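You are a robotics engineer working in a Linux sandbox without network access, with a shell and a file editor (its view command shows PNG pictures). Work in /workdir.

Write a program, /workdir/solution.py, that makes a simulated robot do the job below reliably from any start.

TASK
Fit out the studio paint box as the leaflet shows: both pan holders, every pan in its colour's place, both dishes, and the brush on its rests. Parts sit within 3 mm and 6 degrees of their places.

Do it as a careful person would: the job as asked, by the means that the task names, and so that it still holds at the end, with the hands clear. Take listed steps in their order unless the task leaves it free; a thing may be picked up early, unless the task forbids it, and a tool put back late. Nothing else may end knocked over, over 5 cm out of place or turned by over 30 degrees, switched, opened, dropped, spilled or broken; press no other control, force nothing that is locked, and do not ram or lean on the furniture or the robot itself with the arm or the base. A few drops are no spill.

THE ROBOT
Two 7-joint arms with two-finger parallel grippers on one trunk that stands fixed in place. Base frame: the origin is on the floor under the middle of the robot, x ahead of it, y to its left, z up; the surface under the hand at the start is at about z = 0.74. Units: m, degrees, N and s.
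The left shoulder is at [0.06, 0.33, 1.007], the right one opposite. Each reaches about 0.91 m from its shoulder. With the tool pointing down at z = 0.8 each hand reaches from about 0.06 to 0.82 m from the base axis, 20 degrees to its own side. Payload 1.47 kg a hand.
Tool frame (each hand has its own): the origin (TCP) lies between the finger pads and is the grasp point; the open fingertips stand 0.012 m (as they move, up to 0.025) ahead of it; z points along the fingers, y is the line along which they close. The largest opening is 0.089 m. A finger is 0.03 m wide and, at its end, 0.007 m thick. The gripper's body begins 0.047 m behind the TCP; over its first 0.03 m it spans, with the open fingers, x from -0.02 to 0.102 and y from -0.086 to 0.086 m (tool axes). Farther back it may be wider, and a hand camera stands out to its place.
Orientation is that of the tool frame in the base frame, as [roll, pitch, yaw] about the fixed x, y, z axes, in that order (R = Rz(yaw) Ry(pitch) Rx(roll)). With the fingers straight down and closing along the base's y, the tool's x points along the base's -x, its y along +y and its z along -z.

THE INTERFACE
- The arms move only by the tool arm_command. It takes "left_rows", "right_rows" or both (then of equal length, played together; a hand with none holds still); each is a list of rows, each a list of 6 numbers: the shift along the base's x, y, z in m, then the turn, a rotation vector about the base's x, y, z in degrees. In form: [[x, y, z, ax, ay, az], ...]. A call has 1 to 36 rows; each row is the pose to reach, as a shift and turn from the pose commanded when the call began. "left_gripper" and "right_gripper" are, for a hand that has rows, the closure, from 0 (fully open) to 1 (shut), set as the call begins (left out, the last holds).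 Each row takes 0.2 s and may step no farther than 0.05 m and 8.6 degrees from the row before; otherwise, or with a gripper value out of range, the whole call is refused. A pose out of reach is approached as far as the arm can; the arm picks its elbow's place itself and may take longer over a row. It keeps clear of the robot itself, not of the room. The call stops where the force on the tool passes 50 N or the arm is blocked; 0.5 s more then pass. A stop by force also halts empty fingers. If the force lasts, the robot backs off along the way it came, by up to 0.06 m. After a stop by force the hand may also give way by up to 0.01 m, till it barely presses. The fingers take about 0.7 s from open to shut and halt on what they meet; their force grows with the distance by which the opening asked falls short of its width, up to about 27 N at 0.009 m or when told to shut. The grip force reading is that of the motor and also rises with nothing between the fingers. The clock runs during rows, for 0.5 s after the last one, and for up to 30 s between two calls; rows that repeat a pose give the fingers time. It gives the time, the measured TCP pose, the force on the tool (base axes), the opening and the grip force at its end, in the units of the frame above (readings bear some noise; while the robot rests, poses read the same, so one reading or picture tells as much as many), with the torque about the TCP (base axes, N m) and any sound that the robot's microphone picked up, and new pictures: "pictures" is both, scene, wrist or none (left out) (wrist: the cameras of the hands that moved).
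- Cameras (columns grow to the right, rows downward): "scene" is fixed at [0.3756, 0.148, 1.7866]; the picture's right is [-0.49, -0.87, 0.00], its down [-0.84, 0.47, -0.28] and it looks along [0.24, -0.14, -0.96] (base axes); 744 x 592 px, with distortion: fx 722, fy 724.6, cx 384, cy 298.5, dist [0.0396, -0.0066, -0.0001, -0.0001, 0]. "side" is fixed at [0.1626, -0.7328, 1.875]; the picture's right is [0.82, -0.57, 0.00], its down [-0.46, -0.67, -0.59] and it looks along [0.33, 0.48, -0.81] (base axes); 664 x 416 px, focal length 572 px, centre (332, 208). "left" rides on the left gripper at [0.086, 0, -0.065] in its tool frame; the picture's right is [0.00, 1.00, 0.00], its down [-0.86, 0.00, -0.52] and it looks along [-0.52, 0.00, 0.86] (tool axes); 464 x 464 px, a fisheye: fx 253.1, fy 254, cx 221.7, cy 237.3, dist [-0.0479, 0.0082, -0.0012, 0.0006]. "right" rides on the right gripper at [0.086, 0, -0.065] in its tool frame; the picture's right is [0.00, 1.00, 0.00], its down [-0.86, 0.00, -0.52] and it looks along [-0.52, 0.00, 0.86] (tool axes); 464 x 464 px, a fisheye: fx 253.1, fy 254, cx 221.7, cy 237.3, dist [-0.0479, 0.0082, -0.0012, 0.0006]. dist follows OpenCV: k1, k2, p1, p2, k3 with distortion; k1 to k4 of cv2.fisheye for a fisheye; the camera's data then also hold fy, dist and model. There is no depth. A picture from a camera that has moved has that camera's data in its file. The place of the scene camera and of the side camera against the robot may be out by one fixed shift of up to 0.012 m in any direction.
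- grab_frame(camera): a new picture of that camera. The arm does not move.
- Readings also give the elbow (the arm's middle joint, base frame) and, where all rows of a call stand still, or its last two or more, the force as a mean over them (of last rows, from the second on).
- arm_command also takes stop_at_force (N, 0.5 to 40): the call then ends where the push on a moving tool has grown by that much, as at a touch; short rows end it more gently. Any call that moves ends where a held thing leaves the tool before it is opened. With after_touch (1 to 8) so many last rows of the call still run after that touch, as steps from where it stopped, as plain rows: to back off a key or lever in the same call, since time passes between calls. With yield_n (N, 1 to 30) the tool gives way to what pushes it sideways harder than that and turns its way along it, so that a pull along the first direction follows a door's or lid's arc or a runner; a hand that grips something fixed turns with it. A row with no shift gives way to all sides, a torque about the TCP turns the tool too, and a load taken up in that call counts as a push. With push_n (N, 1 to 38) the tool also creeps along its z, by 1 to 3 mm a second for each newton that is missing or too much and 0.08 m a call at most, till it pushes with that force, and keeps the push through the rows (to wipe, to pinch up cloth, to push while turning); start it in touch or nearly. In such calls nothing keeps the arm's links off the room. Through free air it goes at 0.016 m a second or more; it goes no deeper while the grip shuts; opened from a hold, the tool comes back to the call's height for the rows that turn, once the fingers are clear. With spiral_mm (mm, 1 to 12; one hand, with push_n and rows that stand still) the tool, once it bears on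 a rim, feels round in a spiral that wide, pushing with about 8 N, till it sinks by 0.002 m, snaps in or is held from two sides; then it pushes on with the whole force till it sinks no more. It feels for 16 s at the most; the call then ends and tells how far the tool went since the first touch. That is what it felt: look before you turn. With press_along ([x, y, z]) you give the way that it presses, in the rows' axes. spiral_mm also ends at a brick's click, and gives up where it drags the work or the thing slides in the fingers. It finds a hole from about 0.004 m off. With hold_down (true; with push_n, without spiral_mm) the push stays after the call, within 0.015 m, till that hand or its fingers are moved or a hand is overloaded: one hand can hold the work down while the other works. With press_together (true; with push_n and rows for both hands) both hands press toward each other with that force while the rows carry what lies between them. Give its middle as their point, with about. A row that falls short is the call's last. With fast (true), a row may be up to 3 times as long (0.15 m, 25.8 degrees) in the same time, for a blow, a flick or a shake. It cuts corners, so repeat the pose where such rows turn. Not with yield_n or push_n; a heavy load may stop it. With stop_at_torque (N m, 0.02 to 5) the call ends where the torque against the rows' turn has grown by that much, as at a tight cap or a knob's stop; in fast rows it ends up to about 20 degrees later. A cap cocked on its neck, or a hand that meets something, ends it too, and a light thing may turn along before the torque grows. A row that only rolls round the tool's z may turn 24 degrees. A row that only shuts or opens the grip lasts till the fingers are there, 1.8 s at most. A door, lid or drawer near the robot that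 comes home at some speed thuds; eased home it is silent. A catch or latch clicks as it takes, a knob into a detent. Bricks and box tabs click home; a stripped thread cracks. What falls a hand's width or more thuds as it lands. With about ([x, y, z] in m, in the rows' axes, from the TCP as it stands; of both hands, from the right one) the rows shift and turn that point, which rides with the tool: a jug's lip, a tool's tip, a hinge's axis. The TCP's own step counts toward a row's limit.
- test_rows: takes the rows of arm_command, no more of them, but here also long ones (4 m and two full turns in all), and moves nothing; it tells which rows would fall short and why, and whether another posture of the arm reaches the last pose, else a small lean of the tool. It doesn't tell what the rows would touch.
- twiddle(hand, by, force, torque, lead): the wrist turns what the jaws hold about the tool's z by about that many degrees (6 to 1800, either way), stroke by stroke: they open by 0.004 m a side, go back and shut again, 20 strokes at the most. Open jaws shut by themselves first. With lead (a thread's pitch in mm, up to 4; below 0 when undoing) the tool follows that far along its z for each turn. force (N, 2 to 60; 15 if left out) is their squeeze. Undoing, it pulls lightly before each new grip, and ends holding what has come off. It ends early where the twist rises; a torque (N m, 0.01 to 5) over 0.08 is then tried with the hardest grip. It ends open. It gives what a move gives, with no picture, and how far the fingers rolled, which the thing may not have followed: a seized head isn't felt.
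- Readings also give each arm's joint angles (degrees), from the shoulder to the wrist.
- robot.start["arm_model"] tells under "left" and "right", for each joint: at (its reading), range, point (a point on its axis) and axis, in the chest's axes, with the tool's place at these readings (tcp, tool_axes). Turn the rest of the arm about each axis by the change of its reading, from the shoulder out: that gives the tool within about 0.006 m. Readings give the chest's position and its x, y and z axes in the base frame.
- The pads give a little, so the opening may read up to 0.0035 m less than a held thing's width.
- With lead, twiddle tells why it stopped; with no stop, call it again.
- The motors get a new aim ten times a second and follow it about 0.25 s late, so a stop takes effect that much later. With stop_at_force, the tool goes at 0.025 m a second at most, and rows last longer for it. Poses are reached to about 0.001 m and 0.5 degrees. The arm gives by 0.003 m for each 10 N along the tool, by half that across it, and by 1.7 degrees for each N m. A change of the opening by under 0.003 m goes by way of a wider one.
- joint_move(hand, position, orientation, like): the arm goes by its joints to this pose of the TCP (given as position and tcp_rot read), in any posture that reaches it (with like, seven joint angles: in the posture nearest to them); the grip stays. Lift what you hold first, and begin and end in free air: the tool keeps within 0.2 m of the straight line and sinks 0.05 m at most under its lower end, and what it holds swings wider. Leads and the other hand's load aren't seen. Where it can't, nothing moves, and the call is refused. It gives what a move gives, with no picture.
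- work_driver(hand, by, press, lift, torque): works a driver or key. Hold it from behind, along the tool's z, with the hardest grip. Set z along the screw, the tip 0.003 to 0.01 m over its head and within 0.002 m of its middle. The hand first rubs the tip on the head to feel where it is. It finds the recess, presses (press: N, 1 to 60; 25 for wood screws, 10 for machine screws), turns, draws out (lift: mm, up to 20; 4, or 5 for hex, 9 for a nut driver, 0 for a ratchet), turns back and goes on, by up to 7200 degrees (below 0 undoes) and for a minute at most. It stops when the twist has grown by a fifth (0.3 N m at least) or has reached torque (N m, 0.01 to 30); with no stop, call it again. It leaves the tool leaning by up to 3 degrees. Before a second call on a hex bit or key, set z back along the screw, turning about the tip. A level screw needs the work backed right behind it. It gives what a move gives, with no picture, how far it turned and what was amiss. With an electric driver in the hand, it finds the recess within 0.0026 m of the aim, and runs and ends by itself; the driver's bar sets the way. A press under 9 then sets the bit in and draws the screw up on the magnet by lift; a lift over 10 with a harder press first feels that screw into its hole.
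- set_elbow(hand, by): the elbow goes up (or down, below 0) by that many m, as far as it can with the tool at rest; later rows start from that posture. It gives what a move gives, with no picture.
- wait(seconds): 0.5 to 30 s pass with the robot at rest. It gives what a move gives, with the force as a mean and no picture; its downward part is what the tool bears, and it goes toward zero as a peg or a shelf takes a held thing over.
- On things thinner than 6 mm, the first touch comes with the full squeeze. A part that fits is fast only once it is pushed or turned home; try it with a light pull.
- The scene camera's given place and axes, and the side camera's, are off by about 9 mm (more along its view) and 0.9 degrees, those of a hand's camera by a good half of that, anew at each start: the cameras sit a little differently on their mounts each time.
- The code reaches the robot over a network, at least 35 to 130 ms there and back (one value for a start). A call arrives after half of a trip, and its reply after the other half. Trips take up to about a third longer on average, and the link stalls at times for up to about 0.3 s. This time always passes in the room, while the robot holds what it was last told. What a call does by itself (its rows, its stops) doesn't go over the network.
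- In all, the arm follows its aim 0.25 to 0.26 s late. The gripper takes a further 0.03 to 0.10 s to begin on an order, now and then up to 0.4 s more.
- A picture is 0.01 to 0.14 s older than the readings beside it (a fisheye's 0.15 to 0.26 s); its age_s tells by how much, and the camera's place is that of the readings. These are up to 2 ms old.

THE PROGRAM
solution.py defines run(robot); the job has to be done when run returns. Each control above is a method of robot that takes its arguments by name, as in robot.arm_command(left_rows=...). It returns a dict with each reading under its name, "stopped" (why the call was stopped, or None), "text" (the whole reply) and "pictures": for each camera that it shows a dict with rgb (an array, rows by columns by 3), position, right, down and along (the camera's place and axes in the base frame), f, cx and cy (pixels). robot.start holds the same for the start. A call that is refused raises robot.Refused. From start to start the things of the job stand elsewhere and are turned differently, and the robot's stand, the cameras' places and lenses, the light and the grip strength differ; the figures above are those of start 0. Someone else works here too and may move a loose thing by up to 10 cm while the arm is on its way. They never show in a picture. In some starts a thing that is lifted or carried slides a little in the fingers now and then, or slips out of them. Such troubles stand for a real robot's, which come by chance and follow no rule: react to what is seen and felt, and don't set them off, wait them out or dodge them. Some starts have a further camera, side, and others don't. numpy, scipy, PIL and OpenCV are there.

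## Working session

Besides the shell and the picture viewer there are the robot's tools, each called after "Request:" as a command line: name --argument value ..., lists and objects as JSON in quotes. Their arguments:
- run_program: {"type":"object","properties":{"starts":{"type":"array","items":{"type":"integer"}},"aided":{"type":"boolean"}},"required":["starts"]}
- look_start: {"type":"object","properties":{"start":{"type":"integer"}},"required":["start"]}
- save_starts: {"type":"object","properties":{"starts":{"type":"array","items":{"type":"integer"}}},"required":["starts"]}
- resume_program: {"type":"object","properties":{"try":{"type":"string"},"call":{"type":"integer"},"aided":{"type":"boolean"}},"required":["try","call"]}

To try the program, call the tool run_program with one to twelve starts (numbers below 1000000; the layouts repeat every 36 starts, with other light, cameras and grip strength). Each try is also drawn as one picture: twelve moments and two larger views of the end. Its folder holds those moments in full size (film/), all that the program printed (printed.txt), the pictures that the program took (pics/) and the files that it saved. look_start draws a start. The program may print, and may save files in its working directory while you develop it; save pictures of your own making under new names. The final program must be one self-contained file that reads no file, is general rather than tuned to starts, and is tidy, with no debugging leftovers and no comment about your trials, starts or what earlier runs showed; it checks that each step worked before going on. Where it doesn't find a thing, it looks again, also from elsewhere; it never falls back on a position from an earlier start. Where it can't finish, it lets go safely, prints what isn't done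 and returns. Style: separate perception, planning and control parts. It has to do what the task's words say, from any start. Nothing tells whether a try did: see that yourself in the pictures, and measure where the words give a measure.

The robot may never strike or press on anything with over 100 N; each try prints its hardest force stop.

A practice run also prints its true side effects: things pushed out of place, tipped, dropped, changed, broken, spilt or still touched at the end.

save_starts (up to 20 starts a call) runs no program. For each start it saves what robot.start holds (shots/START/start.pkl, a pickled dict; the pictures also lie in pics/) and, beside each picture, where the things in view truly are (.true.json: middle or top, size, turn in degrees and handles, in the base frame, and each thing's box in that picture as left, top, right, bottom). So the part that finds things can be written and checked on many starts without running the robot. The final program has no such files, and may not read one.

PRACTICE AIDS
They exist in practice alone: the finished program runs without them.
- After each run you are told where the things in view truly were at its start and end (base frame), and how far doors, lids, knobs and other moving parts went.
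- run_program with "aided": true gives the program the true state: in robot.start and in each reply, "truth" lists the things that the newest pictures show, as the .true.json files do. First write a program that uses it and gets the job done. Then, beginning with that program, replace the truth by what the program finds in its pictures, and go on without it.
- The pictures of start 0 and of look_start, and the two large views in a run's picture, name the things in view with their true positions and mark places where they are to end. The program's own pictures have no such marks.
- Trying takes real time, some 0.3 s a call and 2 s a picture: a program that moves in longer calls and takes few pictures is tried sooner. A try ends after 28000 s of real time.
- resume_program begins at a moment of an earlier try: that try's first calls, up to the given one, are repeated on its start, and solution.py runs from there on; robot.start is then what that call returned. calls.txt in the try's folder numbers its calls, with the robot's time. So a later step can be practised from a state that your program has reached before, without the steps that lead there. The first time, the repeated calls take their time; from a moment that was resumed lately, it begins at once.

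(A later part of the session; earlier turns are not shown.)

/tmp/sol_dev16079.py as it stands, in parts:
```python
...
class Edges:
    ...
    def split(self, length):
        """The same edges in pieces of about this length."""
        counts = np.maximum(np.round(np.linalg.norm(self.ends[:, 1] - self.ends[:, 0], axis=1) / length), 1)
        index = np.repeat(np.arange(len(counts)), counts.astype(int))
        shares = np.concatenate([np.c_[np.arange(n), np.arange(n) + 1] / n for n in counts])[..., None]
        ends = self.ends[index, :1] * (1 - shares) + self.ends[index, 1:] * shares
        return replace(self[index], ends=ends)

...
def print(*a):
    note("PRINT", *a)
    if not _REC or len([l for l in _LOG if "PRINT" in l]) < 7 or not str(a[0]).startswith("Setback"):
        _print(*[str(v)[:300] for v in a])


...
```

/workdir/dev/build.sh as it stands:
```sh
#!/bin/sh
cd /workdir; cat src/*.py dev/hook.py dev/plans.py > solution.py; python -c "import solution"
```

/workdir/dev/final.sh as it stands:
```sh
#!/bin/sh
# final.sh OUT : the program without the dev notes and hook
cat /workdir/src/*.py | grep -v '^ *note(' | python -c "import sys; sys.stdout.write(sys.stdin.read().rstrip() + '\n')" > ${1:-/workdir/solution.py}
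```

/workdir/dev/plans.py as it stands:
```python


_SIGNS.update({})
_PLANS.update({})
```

```bash
cd /workdir; cat src/26_pans.py; sed -n '276,310p' src/28_scene.py; cat src/30_reach.py
```

```text
# ----------------------------------------------------------------------------------------------
# Perception: pans and dishes, found where a small patch of even colour has a closed border
# ----------------------------------------------------------------------------------------------

def even_patches(picture, floors, cover):
    """Where such patches lie if they are a pan's height over the ground, and their areas (mm2)."""
    image = cv2.GaussianBlur(picture.image, (0, 0), 0.8)
    squares = sum(cv2.Sobel(image, -1, *way) ** 2 for way in ((1, 0), (0, 1)))
    slope = np.sqrt(squares.mean(2)) / 8 / (image.mean(2) + 0.4)
    patches = []
    for limit in (0.015, 0.035):
        even = (slope < limit) | (picture.camera.mask(picture.opening) == 0)
        _, _, stats, middles = cv2.connectedComponentsWithStats(even.astype(np.uint8), connectivity=4)
        compact = (stats[:, 4] >= 8) & (stats[:, 4] > 0.3 * stats[:, 2] * stats[:, 3])
        patches.append(np.c_[middles, stats[:, 4]][compact])
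    patches = np.concatenate(patches)
    rays = rotate(picture.frame, picture.camera.rays(patches[:, :2]))
    rays, counts = rays[rays[:, 2] < -0.45], patches[rays[:, 2] < -0.45, 2]
    points = np.tile(origin(floors.frames[0]), (len(rays), 1))
    for _ in range(3):
        ranges = (floors.top(points) + 11 * MM - picture.eye[2]) / rays[:, 2]
        points = picture.eye + rays * ranges[:, None]
    areas = counts * (ranges / picture.camera.focal[0] / MM) ** 2 / -rays[:, 2]
    within = np.all((WORK_AREA[0] < points[:, :2]) & (points[:, :2] < WORK_AREA[1]), axis=1)
    return np.c_[points, areas][within & (ranges < 0.42) & ~cover.hide(picture.eye, points)]


def agreed_spots(patches, areas, radius, least):
    """Where at least so many pictures have a patch whose area lies within these bounds, the surest first."""
    kept = [p[(areas[0] < p[:, 3]) & (p[:, 3] < areas[1]), :3] for p in patches]
    points, sources = np.concatenate(kept), np.repeat(np.arange(len(kept)), [len(k) for k in kept])
    together = np.linalg.norm(points[:, None, :2] - points[:, :2], axis=2) < radius
    votes = np.array([len(set(sources[row])) for row in together], int)
    spots = []
    for index in np.argsort(-votes)[:np.sum(votes >= least)]:
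        spot = points[together[index]].mean(0)
        if all(np.linalg.norm((spot - other)[:2]) > 1.25 * radius for other in spots):
            spots.append(spot)
    return spots


def match_dish(spot, pictures, floors, guess=None):
    """The dish that the pictures show best near a spot: about level, or else tipped steeply against something."""
    views = best_pictures(pictures, spot, 5)
    rough, fine = EdgeScore(views, 2.0), EdgeScore(views)

    def search(first, frames):
        frames, _ = rough.climb(DISH.edges, first.best(DISH.edges, frames, 5), 1.5 * MM, 7, rounds=3, count=30)
        frames, _ = fine.climb(DISH.edges, frames, 0.7 * MM, 4, rounds=4, count=30)
        match = level_or_leaning(DISH, frames[0], views)
        sunk = max(-floors.clearance(DISH.solids, match.frame) - 6 * MM, 0)
        return replace(match, quality=match.quality - 0.03 * sunk / MM)

    shifts = np.arange(-10, 11, 2.5) * MM
    x, y, lift = grid(shifts, shifts, np.arange(4, 20, 3) * MM)
    dish = search(rough, level(spot[0] + x, spot[1] + y, floors.top(spot) + lift))
    if guess and not guess.upright:
        dish = max(dish, search(rough, nudge(guess.frame, turn=TIPPINGS / 2)), key=lambda match: match.quality)
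    tops = floors.top(spot + 3 * np.c_[x, y, 0 * x])
    if dish.quality > 0.55 or np.ptp(tops) < 2 * MM:
        return dish
    shifts = np.arange(-14, 15, 4) * MM
    x, y, lift, yaw, lean = grid(shifts, shifts, np.arange(16, 32, 5) * MM, np.arange(0, 360, 30), [28, 48])
    tipped = search(EdgeScore(views[:3], 2.8), level(spot[0] + x, spot[1] + y, tops.min() + lift, yaw) @ spin(1, lean))
    return max(dish, tipped, key=lambda match: match.quality)


LEANS = pose(turn=[[(25, 0, 0), (-25, 0, 0), (0, 35, 0), (0, -35, 0)],
                   [(25, 28, 0), (-25, 28, 0), (25, -28, 0), (-25, -28, 0)]])
TIPPINGS = np.stack(grid([0, 14, -14], [0, 14, -14], [0]), 1)


def depth_below(shape, frame):
    """How far a shape's body reaches below its origin at this pose."""
    return np.abs(frame[..., 2, :3]) @ shape.size / 2


def levelled(frame):
    """The same pose, but lying flat on a face if it very nearly does."""
    axis = frame[:3, np.abs(frame[2, :3]).argmax()]
    turn = turn_between(axis * np.sign(axis[2]), UP)
    return nudge(frame, turn=turn) if np.linalg.norm(turn) < 7 else frame


def match_pan(spot, pictures, floors, kit, solids, guess=None):
    """The pan that the pictures show best near a spot: level on any face, or leaning where the ground is uneven.

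    Over the `kit` it may also lie in a hollow, or on what is already there. With a `guess` the pictures are
    close ones, which also tell a pan that has stopped halfway in tipping over.
    """
    shifts = (np.arange(-9, 10, 3) if guess else np.arange(-6, 7, 3)) * MM
    x, y, yaw = grid(shifts, shifts, np.arange(0, 180, 15))
    around = np.c_[x, y, 0 * x]
    solids, floor, in_kit = solids.near(spot, 0.15), floors.top(spot + around), kit.top(spot)[0]
    levels = [(floor, 0)] + [(in_kit, 0.15 * (in_kit > floor.max() + MM))] * int(np.isfinite(in_kit))
    tops = np.array([bed.top(spot + 3 * around[::12]) for bed in (floors, solids)])
    lowest, uneven = tops.min(1).mean(), np.ptp(tops) > 2 * MM
    middle = np.r_[spot[:2], floor.max() + 10 * MM]
    views = best_pictures(pictures, middle, 5, solids)
    rough, fine = PanScore(views[:3], middle, 1.5 * MM), PanScore(views, middle)
    found = [Thing(HALF_PAN, pose(spot), 0.0)]

    def search(shape, frames, moves, rounds, doubt):
        frames = frames[solids.near(spot, 40 * MM).distances(origin(frames)).min(0, initial=1) > 4 * MM]
        if len(frames):
            frames, _ = rough.climb(shape, rough.best(shape, frames, 4), 1.4 * MM, 6, moves, rounds, 6 * rounds)
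            frames, scores = fine.climb(shape, frames[:2], 0.7 * MM, 3, moves, rounds, 8 * rounds)
            sunk = max(-solids.clearance(shape.solids, frames[0]) - 2.5 * MM, 0)
            found.append(Thing(shape, levelled(frames[0]), scores[0] - doubt - 0.15 * sunk / MM))

    for shape in PANS:
        for lie, (z, doubt) in itertools.product(pose(turn=LIES[:3]), levels):
            search(shape, level(spot[0] + x, spot[1] + y, z + depth_below(shape, lie), yaw) @ lie, SLIDING, 3, doubt)
        for leans in LEANS if uneven else ():
            search(shape, np.concatenate([level(spot[0] + x, spot[1] + y, lowest + depth_below(shape, lean), yaw) @ lean
                                          for lean in leans]), FREE, 5, 0.12)
    for seed in (guess, max(found, key=lambda pan: pan.quality)) if guess else ():
        for frames in np.array_split(nudge(seed.frame, turn=TIPPINGS), 3):
            search(seed.shape, frames, FREE, 6, 0 if np.isfinite(in_kit) else 0.12)
    pan = read_paint(max(found, key=lambda pan: pan.quality), pictures, solids)
    if guess and 1 < lean_of(pan.frame) < 60:
        by_paint, share = fit(pan.shape.edges, pan.frame, views, FREE, (2.5, 1.5), solids)
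        pan.frame = levelled(by_paint) if share > 0.6 else pan.frame
    return pan


def read_paint(pan, pictures, solids):
    """Tell a pan's painted face from its white base, by colour or by a lighter rim; the pan is turned over to suit.

    Of a pan on edge only the lowest rim tells, whose inner wall catches the light.
    """
    on_edge = abs(lean_of(pan.frame) - 90) < 30
    along, side = grid([-0.5, 0, 0.5], [-1, 1])
    border = np.r_[np.c_[along, side], np.c_[side, along]]
    rings = np.array([np.c_[border * (pan.shape.size[:2] / 2 - inset), np.full(len(border), pan.shape.size[2] / 2)]
                      for inset in np.array([5.5, 3.2, 2.6, 2] if on_edge else [4, 2, 1.3, 0.65, 0]) * MM])

    def look(frame):
        normal, points = frame[:3, 2], transform(frame, rings)
        spot = points[0].mean(0) + 3 * MM * (UP - normal * normal[2])
        views = best_pictures([p for p in pictures if unit(p.eye - spot) @ normal > 0.3], spot, 5, solids)
        if not views:
            return 0.08, frame, None
        tint = colour_at(spot, views)
        points = points[:, np.argsort(points[-1, :, 2])[:3]] if on_edge else points
        light = np.array([sample(p.image, p.project(points)).mean(2) for p in views]) + 0.02
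        lighter = np.median(np.quantile(light[:, 1:].max(1) / light[:, 0], 0.35, axis=1))
        note("paint", saturation(tint), lighter)
        return saturation(tint) + max(lighter - 1, 0), frame, tint

    _, pan.frame, pan.tint = max(look(pan.frame), look(pan.frame @ spin(1, 180)), key=lambda side: side[0])
    return pan


def tint_distance(a, b):
    """Between every colour of a (rows) and of b (columns): mostly by hue, a little by lightness."""
    a, b = (np.c_[c / (c.sum(1, keepdims=True) + 0.01), 0.15 * np.log(c.mean(1) + 0.05)] for c in (a, b))
    return np.linalg.norm(a[:, None] - b, axis=2)


        cover = solids_of([self.leaflet] + self.parts)
        patches = [even_patches(picture, floors, cover) for picture in pictures]
        missing = sum(place.shape is DISH for place in self.empty_places())
        if missing:
            dishes = [match_dish(spot, pictures, floors) for spot in agreed_spots(patches, (350, 2600), 16 * MM, 1)]
            self.parts += apart_from_each_other([dish for dish in dishes if dish.quality > self.DISH_SEEN])[:missing]
        spots = agreed_spots(patches, (25, 560), 9 * MM, votes)
        taken = solids_of(self.fitted() + [part for part in self.loose() if part.shape is DISH])
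        for on_parts in (False, True):
            if any(place.shape in PANS and place not in self.choice() for place in self.empty_places()):
                self._find_pans([spot for spot in spots if np.isfinite(taken.top(spot)[0]) == on_parts], pictures)

    def _find_pans(self, spots, pictures):
        floors, kit, solids, pans = self.floors(), self._kit(), self._surroundings(), []
        for spot in spots:
            if not np.isfinite(solids_of([pan for pan in pans if pan.quality > 0.5]).top(spot)[0]):
                pans.append(match_pan(spot, pictures, floors, kit, solids))
        self.parts += apart_from_each_other([pan for pan in pans if pan.quality > self.FAINT])


def apart_from_each_other(things):
    """The best matches first, without those that lie inside a better one."""
    kept = []
    for thing in sorted(things, key=lambda thing: -thing.quality):
        if solids_of(kept).distances(thing.position).min(initial=1) > 4 * MM:
            kept.append(thing)
    return kept


# ----------------------------------------------------------------------------------------------
# Planning: what the arms can reach
# ----------------------------------------------------------------------------------------------

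def tool_pose(position, yaw, tilt=0.0):
    """Fingers down; yaw 0 has the camera on the robot's side, and a tilt over 0 raises it."""
    return pose(position) @ spin(2, yaw) @ spin(1, 180.0 + np.asarray(tilt))


class Reach:
    """One arm with its elbow up: which tool poses suit it, and how it turns between them."""

    STRETCH_MARGIN = 10 * MM
    NEAREST_WRIST = 0.2
    LEAST_BEND = 14.0
    MOST_TWIST = 138.0
    TRUNK_MARGIN = 0.19
    MOST_CROSSING = 0.28

    def __init__(self, model, chest):
        points, axes = np.array(model["point"]) + chest, np.array(model["axis"])
        along = np.array(model["tool_axes"])[2]
        self.shoulder, self.outward = points[1], np.sign(points[1, 1])
        self.upper = np.linalg.norm(points[3] - points[1])
        self.fore = np.linalg.norm(points[5] - points[3])
        self.skew = np.arccos(abs(unit(points[5] - points[3]) @ axes[4]))
        to_tool = model["tcp"] + chest - points[5]
        self.length = to_tool @ along
        self.offset = np.linalg.norm(to_tool - self.length * along)
        self.signs = np.sign(axes[0][2]), -np.sign(axes[6] @ along)

    def bearing(self, position):
        d = position - self.shoulder
        return np.degrees(np.arctan2(d[..., 1], d[..., 0]))

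    def posture(self, tools):
        """The wrist's place and distance from the shoulder, its bend, and the last joint's twist."""
        along = tools[..., :3, 2]
        back = origin(tools) - self.length * along
        forearm = unit((origin(tools) - self.shoulder) * [1, 1, 0]) + UP * 0.5
        for _ in range(5):
            outward = unit(forearm - along * dot(forearm, along)[..., None])
            wrist = back - self.offset * outward
            d = wrist - self.shoulder
            span = np.linalg.norm(d, axis=-1)
            cosine = (span ** 2 + self.fore ** 2 - self.upper ** 2) / (2 * span * self.fore)
            slope = np.arcsin(d[..., 2] / span) - np.arccos(np.clip(cosine, -1, 1)) - self.skew
            forearm = unit(d * [1, 1, 0]) * np.cos(slope)[..., None] + UP * np.sin(slope)[..., None]
        bend = np.degrees(np.arccos(np.clip(dot(forearm, along), -1, 1)))
        upward = unit(d * [1, 1, 0]) * -np.sin(slope)[..., None] + UP * np.cos(slope)[..., None]
        bend = np.where(dot(along, upward) < 0, bend, -bend)
        x = tools[..., :3, 0]
        twist = np.degrees(np.arctan2(dot(np.cross(x, outward), along), dot(x, outward)))
        return wrist, span, bend, twist

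    def slack(self, tools):
        """How far poses keep from each of the arm's limits; 1 is ample."""
        wrist, span, bend, twist = self.posture(tools)
        return np.stack([(self.upper + self.fore - self.STRETCH_MARGIN - span) / 0.015,
                         (span - self.NEAREST_WRIST) / 0.04,
                         (bend - self.LEAST_BEND) / 12,
                         (self.MOST_TWIST - np.abs(twist)) / 30,
                         (wrist[..., 2] - tools[..., 2, 3] - 0.07) / 0.04,
                         (tools[..., 0, 3] - self.TRUNK_MARGIN) / 0.04,
                         (tools[..., 1, 3] * self.outward + self.MOST_CROSSING) / 0.05])

    def strain(self, tools):
        """0 for an easy pose, about 1 near a limit, and infinite where the margin to one is used up."""
        slack = self.slack(tools)
        strain = np.sum(np.maximum(1 - slack, 0) ** 2 + 8 * np.maximum(-slack, 0), 0)
        return np.where(slack.min(0) < -0.4, np.inf, strain)

    def _coordinates(self, tool):
        tilt = turn_between(-UP, tool[:3, 2])
        yaw = yaw_of(pose(turn=-tilt) @ tool)
        return np.r_[origin(tool), tilt, wrap(yaw - self.bearing(origin(tool)))]

    def between(self, start, goal):
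        """Closely spaced poses on a straight line, turning the way that the last joint allows."""
        a, b = self._coordinates(start), self._coordinates(goal)
        count = 2 + int(max(np.linalg.norm(b[:3] - a[:3]) / 0.008, np.abs(b[3:] - a[3:]).max() / 3))
        c = np.linspace(a, b, count)
        yaw = c[:, 6] + self.bearing(c[:, :3]) + 180
        return nudge(tool_pose(c[:, :3], yaw), turn=c[:, 3:6])

    def joints_like(self, tool):
        """Rough joint angles of the elbow-up posture at a pose."""
        _, _, bend, twist = self.posture(tool)
        return [float(v) for v in (self.signs[0] * self.bearing(origin(tool)), 0, 0, 110, 0, bend,
                                   self.signs[1] * twist)]
```

```bash
cd /workdir; cat src/32_grips.py src/34_plan.py
```

```text
# ----------------------------------------------------------------------------------------------
# Planning: grips
# ----------------------------------------------------------------------------------------------

@dataclass
class Handling:
    """How a shape may be held (mm and degrees).

    The fingers close along its y axis turned by one of `jaws`, and lean about that line by one of
    `pitches`. Their tips pass its middle by one of `depths`, one of `offsets` aside. `area` is the
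    contact that makes a firm hold, of which a grip needs the share `least`. A `skew` is a turn away
    from square that the pads undo in closing.
    """
    jaws: tuple
    pitches: Sequence
    offsets: Sequence
    depths: tuple
    area: float
    least: float = 0.35
    skews: tuple = ()
    rolls: tuple = (0,)


PAN_HANDLING = Handling((0, 90), range(0, 360, 6), range(-12, 13, 3), (-6, -4.5, -3, -1.5, 0, 1.5, 3), 80,
                        skews=tuple(skew for a in (12, -12, 24, -24, 36, -36) for skew in ((0, 0, a), (a * 0.7, 0, 0))))
HOLDER_HANDLING = Handling((0,), range(1), range(-24, 25, 8), (-0.7, 0, 1, 2.5, 4), 140, least=0.6,
                           skews=tuple((roll, 0, 0) for roll in (4, -4, 8, -8, 12, -12)))
HANDLING = {FULL_PAN: PAN_HANDLING, HALF_PAN: PAN_HANDLING, FULL_HOLDER: HOLDER_HANDLING, HALF_HOLDER: HOLDER_HANDLING,
            DISH: Handling((0,), range(-30, 31, 10), range(1), (-5, -2, 1), 330),
            BRUSH: Handling((0, 180), range(-20, 21, 10), (0, 2, -2, 8, -8, 16, -16, 24, -24), (1, 2.5, 4, 6), 270,
                            rolls=(0, 10, -10, 20, -20, 30, -30, 40, -40))}


def symmetries(shape):
    """The turns that leave a shape as it was, and their costs: the same side is best kept uppermost."""
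    yaw, roll = grid(np.arange(0, 360, max(shape.period, 6)), HANDLING[shape].rolls)
    return spin(2, yaw) @ spin(0, roll), np.abs(roll) / 15


@dataclass(eq=False)
class Grips:
    """Grips of one width: the tool's poses in the shape's frame as it shuts and as it holds, and their costs.

    The fingers come down `opening` apart; shut on the part, their reading lies within `readings`.
    """
    width: float
    opening: float
    readings: tuple
    square: bool
    picks: np.ndarray
    holds: np.ndarray
    costs: np.ndarray

    @property
    def release(self):
        """The opening that lets go; it clears a holder, on whose edges the fingers could otherwise close."""
        return self.width + 14 * MM


def rim_grips():
    """Where there is no room round a dish, its sloping wall can be pinched with a corner of the fingertips."""
    width, (side, pitch) = 5 * MM, grid([1, -1], [-50, -45, -40, -35, 35, 40, 45, 50])
    corner = pose([0, 0, tip_reach(width)]) @ pose(np.outer(np.sign(pitch), [-PAD_HALF_WIDTH, 0, 0]))
    wall = pose(np.outer(side, [0, 21.5, 0]) * MM - 1 * MM * UP) @ spin(0, -15 * side)
    tools = wall @ spin(1, 180.0 + pitch) @ inverse(corner)
    return Grips(width, width + 14 * MM, (1 * MM, 10 * MM), False, tools, tools, np.full(len(tools), 2.5))


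@functools.cache
def grips_for(shape):
    """All sets of grips for a shape, the better ones first."""
    way, sets = HANDLING[shape], [rim_grips()] if shape is DISH else []
    pitch, offset, depth = grid(way.pitches, way.offsets, way.depths)
    lean, tip = spin(1, 180.0 + pitch), pose(np.c_[offset, 0 * offset, depth] * MM)
    for jaw in way.jaws:
        length, width, height = np.abs(spin(2, jaw)[:3, :3]) @ shape.size
        u, w = grid((np.arange(40) - 19.5) / 40 * length, (np.arange(20) - 9.5) / 20 * height)
        face = transform(inverse(lean @ tip), np.c_[u, 0 * u, w])
        beside, tool = np.abs(face[..., 0]) < PAD_HALF_WIDTH, lean @ tip @ pose([0, 0, -tip_reach(width)])
        for skew in ((0, 0, 0),) + way.skews:
            covered = beside & (face[..., 2] < -np.radians(abs(skew[0])) * width / 2)
            firmness = covered.mean(1) * length * height / MM ** 2 / way.area
            lever = np.abs(covered @ u) / np.maximum(covered.sum(1), 1)
            costs = (0.1 + 3 * np.maximum(1 - firmness, 0) ** 2 + (lever / (12 * MM)) ** 2 + (offset / 30) ** 2
                     + depth / 100 + any(skew) * (1 + np.abs(skew) @ [0.12, 0, 0.07]))
            span, firm = np.abs(pose(turn=skew)[1, :3]) @ [length, width, height], firmness > way.least
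            picks, holds = spin(2, jaw) @ pose(turn=skew) @ tool[firm], spin(2, jaw) @ tool[firm]
            least, most = (min(shape.size[:2]), span + 6 * MM) if any(skew) else (width, width + 2.5 * MM)
            sets += [Grips(width, span + spare, (least - 3.5 * MM, most), not any(skew), picks, holds,
                           costs[firm] + extra)
                     for spare, extra in ((14 * MM, 0), (6 * MM, 0.6)) if firm.any()]
    return sorted(sets, key=lambda grips: grips.costs.min())


def squared(held, hold):
    """A part's pose in the tool frame once the pads have lined it up and pushed it across, as in `hold`."""
    across, push = held[:3, :3] @ hold[:3, 1], inverse(hold)[1, 3] - held[1, 3]
    return nudge(held, [0, push, 0], turn_between(across, np.array([0.0, 1.0, 0.0])))


# ----------------------------------------------------------------------------------------------
# Planning: transfers, routes and viewpoints
# ----------------------------------------------------------------------------------------------

def padded_hand(opening, widest=None):
    return Solids.join([finger_solids(opening, widest), HAND_BODY.grown(4 * MM), HAND_CAMERA.grown(4 * MM)])


@dataclass
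class Transfer:
    """One pick and place. `pick` and `hold` are tool poses in the part's frame.

    `goal` is the part's pose when it is let go: in the frame of `place`, or of the base if there is none.
    """
    side: str
    part: Thing
    grips: Grips
    pick: np.ndarray
    hold: np.ndarray
    goal: np.ndarray
    cost: float
    place: Place = None

    def holds(self, opening):
        """Whether shut fingers that stand this far apart have the part between them."""
        least, most = self.grips.readings
        return least < opening < most


class Planner:
    """Plans for both arms among these obstacles and floors; the first floor is the table.

    It shuns the tool poses of `failures`, at which a pick has gone wrong.
    """

    MOST_LEAN = 52.0
    WAYS_OFF = ((30, 0, 0), (50, 30, 0), (80, 80, 0), (120, 0, 0), (140, 140, 0), (0, 10, 50), (20, 40, 110))

    def __init__(self, reaches, floors, obstacles=Solids(), failures=()):
        self.reaches, self.floors, self.failures = reaches, floors, failures
        self.table = floors.corners()[0, :, 2].max()
        self.obstacles = Solids.join([floors.at(pose(-3 * MM * UP)), obstacles])

    def _crowding(self, hand, tools):
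        """The cost of how close the hand comes to things on its way straight down to these poses."""
        gap = self.obstacles.clearance(hand, above(tools[:, None], np.array([0, 15 * MM, HOVER])), 3.5 * MM).min(1)
        blocked = (gap < 0.2 * MM) | (self.floors.clearance(hand, tools, 1 * MM) < 0.7 * MM)
        return np.where(blocked, np.inf, ((3.5 * MM - gap) / (3 * MM)) ** 2)

    def _wariness(self, tools):
        """The cost of putting the fingertips where they have failed before."""
        tip, cost = pose([0, 0, TIP_REACHES.max()]), 0.0
        for failed in self.failures:
            apart = np.linalg.norm(origin(tools @ tip) - origin(failed @ tip), axis=-1)
            askew = np.linalg.norm(np.cross(tools[..., :3, 1], failed[:3, 1]), axis=-1)
            cost += 2.5 * np.exp(-(apart / (10 * MM)) ** 2 - (askew / 0.5) ** 2)
        return cost

    def _easiest(self, side, frames, costs, grips, hand):
        """For each grip, which of these poses of the part suits the arm best, and its cost."""
        reach, tools = self.reaches[side], frames[:, None] @ grips
        lean = 180 - lean_of(tools)
        lowest = (tools[..., 2, :3] @ hand.corners().reshape(-1, 3).T).min(-1) + tools[..., 2, 3]
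        crossing = np.maximum(-tools[..., 1, 3] * reach.outward, 0)
        total = costs[:, None] + (lean / 35) ** 2 + (crossing / 0.25) ** 2 + self._wariness(tools)
        able = (lean < self.MOST_LEAN) & (lowest > self.table + 0.7 * MM)
        total[~able] = np.inf
        total[able] += np.maximum(reach.strain(tools[able]), reach.strain(above(tools[able])))
        rows, columns = np.argsort(total, 0)[:4], np.arange(len(grips))
        total, tools = total[rows, columns], tools[rows, columns]
        able = np.isfinite(total)
        if able.any():
            total[able] += self._crowding(hand, tools[able])
        return rows[total.argmin(0), columns], total.min(0)

    def _transfer(self, part, goals, goal_costs, sets):
        """The cheapest way to bring a part to one of these poses, or None."""
        turns, turn_costs = symmetries(part.shape)
        starts, best = part.frame @ turns, None
        for grips, side in itertools.product(sets, SIDES):
            lean = (180 - lean_of(starts[:, None] @ grips.picks)).min(0)
            least = np.where(lean < self.MOST_LEAN, grips.costs + (lean / 35) ** 2, np.inf)
            order = np.argsort(least)[:np.isfinite(least).sum()]
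            for batch in np.array_split(order, len(order) // 40 + 1):
                if not len(batch) or best and least[batch[0]] > best.cost - 0.05:
                    break
                start, costs = self._easiest(side, starts, turn_costs, grips.picks[batch],
                                             padded_hand(grips.width, grips.opening))
                costs += grips.costs[batch]
                keep = costs < (best.cost if best else np.inf)
                batch, start, costs = batch[keep], start[keep], costs[keep]
                if not len(batch):
                    continue
                goal, more = self._easiest(side, goals, goal_costs, grips.holds[batch],
                                           padded_hand(grips.width, grips.release))
                n = np.argmin(costs + more)
                if costs[n] + more[n] < (best.cost if best else np.inf):
                    turn = turns[start[n]]
                    best = Transfer(side, part, grips, turn @ grips.picks[batch[n]], turn @ grips.holds[batch[n]],
                                    goals[goal[n]] @ inverse(turn), costs[n] + more[n])
        return best

    def to_place(self, part, place, target):
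        """Straight into its place: only for a part that lies level and can be gripped squarely."""
        if not part.upright:
            return None
        short = (1.2 if part.shape in HOLDERS else 0.2) * MM
        turns, costs = symmetries(part.shape)
        move = self._transfer(part, above(target @ turns, short), costs, [g for g in grips_for(part.shape) if g.square])
        return move and replace(move, goal=inverse(target) @ above(move.goal, -short), place=place)

    def _free_spots(self, shape, yaw):
        """Level poses on the open table that both arms reach easily, a few for each heading, and their costs."""
        x, y = grid(np.arange(0.31, 0.66, 0.03), np.arange(-0.36, 0.37, 0.03))
        things = self.obstacles[1:]
        spots, costs = [], []
        for turn in range(0, 360, 30 if shape is DISH else 90):
            frames = level(x, y, self.table, yaw + turn)
            gap = things.clearance(shape.solids, above(frames, shape.size[2] / 2), 60 * MM)
            cost = ((60 * MM - gap) / (30 * MM)) ** 2 + ((x - 0.4) / 0.3) ** 2 + (y / 0.25) ** 2 + turn % 180 / 450
            best = [n for n in np.argsort(cost)[:2] if gap[n] > 15 * MM]
            spots.append(frames[best])
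            costs.append(cost[best])
        costs = np.concatenate(costs)
        return np.concatenate(spots), costs - costs.min(initial=np.inf)

    def aside(self, part, yaw):
        """Onto the open table, right way up if that can be done, else on any side from which it can be righted."""
        spots, spot_costs = self._free_spots(part.shape, yaw)
        pan = part.shape in PANS
        for lies, most in ((LIES[:1], 30), (LIES[1:5], 12), (LIES[5:], 30))[:3 if pan else 1]:
            angles = most * np.array([0.5, -0.5, 1, -1])
            leans = [(0, 0, 0)] + [lean for a in angles for lean in ((a, 0, 0), (0, a, 0)) if pan]
            spot, lie, lean, drop = grid(range(len(spots)), range(len(lies)), range(len(leans)), [1.2, 3, 5.5])
            turns = pose(turn=np.array(leans)[lean]) @ pose(turn=np.array(lies)[lie])
            goals = above(spots[spot] @ turns, depth_below(part.shape, turns) + drop * MM)
            costs = spot_costs[spot] + (np.abs(leans).sum(1)[lean] / 35) ** 2 + ((drop - 1.2) / 5) ** 2
            move = len(goals) and self._transfer(part, goals, costs, grips_for(part.shape))
            if move:
                return move
        return None

    def resting_spot(self, move, yaw):
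        """Where on the open table a held part can be set down as it is, or None."""
        shape, grips = move.part.shape, move.grips
        spots, costs = self._free_spots(shape, yaw)
        if not len(spots):
            return None
        goals = above(spots, shape.size[2] / 2 + 1.2 * MM)
        best, cost = self._easiest(move.side, goals, costs, move.hold[None], padded_hand(grips.width, grips.release))
        return goals[best[0]] if np.isfinite(cost[0]) else None

    def route(self, side, start, goal, load):
        """A path on which the arm stays within its limits and `load`, in the tool frame, stays clear.

        It is the shortest that leaves as much room as there is at its ends, or else the widest.
        """
        reach = self.reaches[side]
        room = min(15 * MM, self.obstacles.clearance(load, np.array([start, goal])).min() - 1 * MM)
        slack = min(-0.3, reach.slack(np.array([start, goal])).min() - 0.1)

        def drawn_off(tool, lift, back, out):
            inward = unit((reach.shoulder - origin(tool)) * [1, 1, 0])
            return nudge(tool, (lift * UP + back * inward + [0, out * reach.outward, 0]) * MM)

        detours = [[]] + [[drawn_off(start, *way), drawn_off(goal, *way)] for way in self.WAYS_OFF]
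        middles = [np.array([0.48, share * reach.shoulder[1], self.table + 0.2]) for share in (0.4, 1.4)]
        detours += [[first, tool_pose(middle, 180 + reach.bearing(middle)), last]
                    for middle in middles for first, last in detours[1:]]
        best, widest = None, min(room, room / 3)
        for stops in detours:
            stops = [start] + stops + [goal]
            path = np.concatenate([reach.between(a, b) for a, b in zip(stops, stops[1:])])
            if reach.slack(path).min() > slack and (gap := self.obstacles.clearance(load, path).min()) >= widest:
                best, widest = path, gap
                if gap >= room:
                    break
        return best

    def viewpoint(self, side, mount, target, azimuth, slant, distance):
        """The tool pose from which a hand's camera sees a target most nearly as wished, and its cost.

        The camera is to be at this distance, `slant` degrees from straight above toward `azimuth`.
        """
        reach = self.reaches[side]
        eye = target + (spin(2, azimuth) @ spin(1, slant))[:3, 2] * distance
        turn, tilt, back = grid(np.arange(-180, 180, 15), np.arange(-24, 37, 5), [0, 0.03, 0.06, 0.1])
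        eyes = eye + back[:, None] * unit((reach.shoulder - eye) * [1, 1, 0])
        tools = tool_pose(eyes, 180 + azimuth + turn, tilt) @ pose(-origin(mount))
        sight = (tools @ mount)[:, :3, :3] @ [0, -0.26, 0.966]
        aside = np.linalg.norm(turn_between(sight, unit(target - eyes)), axis=1)
        costs = reach.strain(tools) + (aside / 16) ** 2 + np.abs(turn) / 100 + (back / 0.045) ** 2
        best = np.argsort(np.where(aside < 28, costs, np.inf))[:150]
        clear = (self.obstacles.clearance(padded_hand(OPENINGS[-2]), tools[best]) > 15 * MM) & (aside[best] < 28)
        n = best[clear.argmax()]
        return tools[n], costs[n] if clear.any() else np.inf
```

```bash
cd /workdir; sh dev/final.sh v/final_031.py; python - <<'EOF'
s=open('/workdir/v/final_031.py').read()
print(max(len(l) for l in s.split('\n')), len(s.split('\n')))
compile(s,'x','exec')
EOF
python -m pyflakes v/final_031.py 2>&1 | head; sh dev/build.sh; cp -r src v/src_031; cp dev/plans.py v/src_031/99_plans.txt
```

```text
120 2368
python3.13: No module named pyflakes
```

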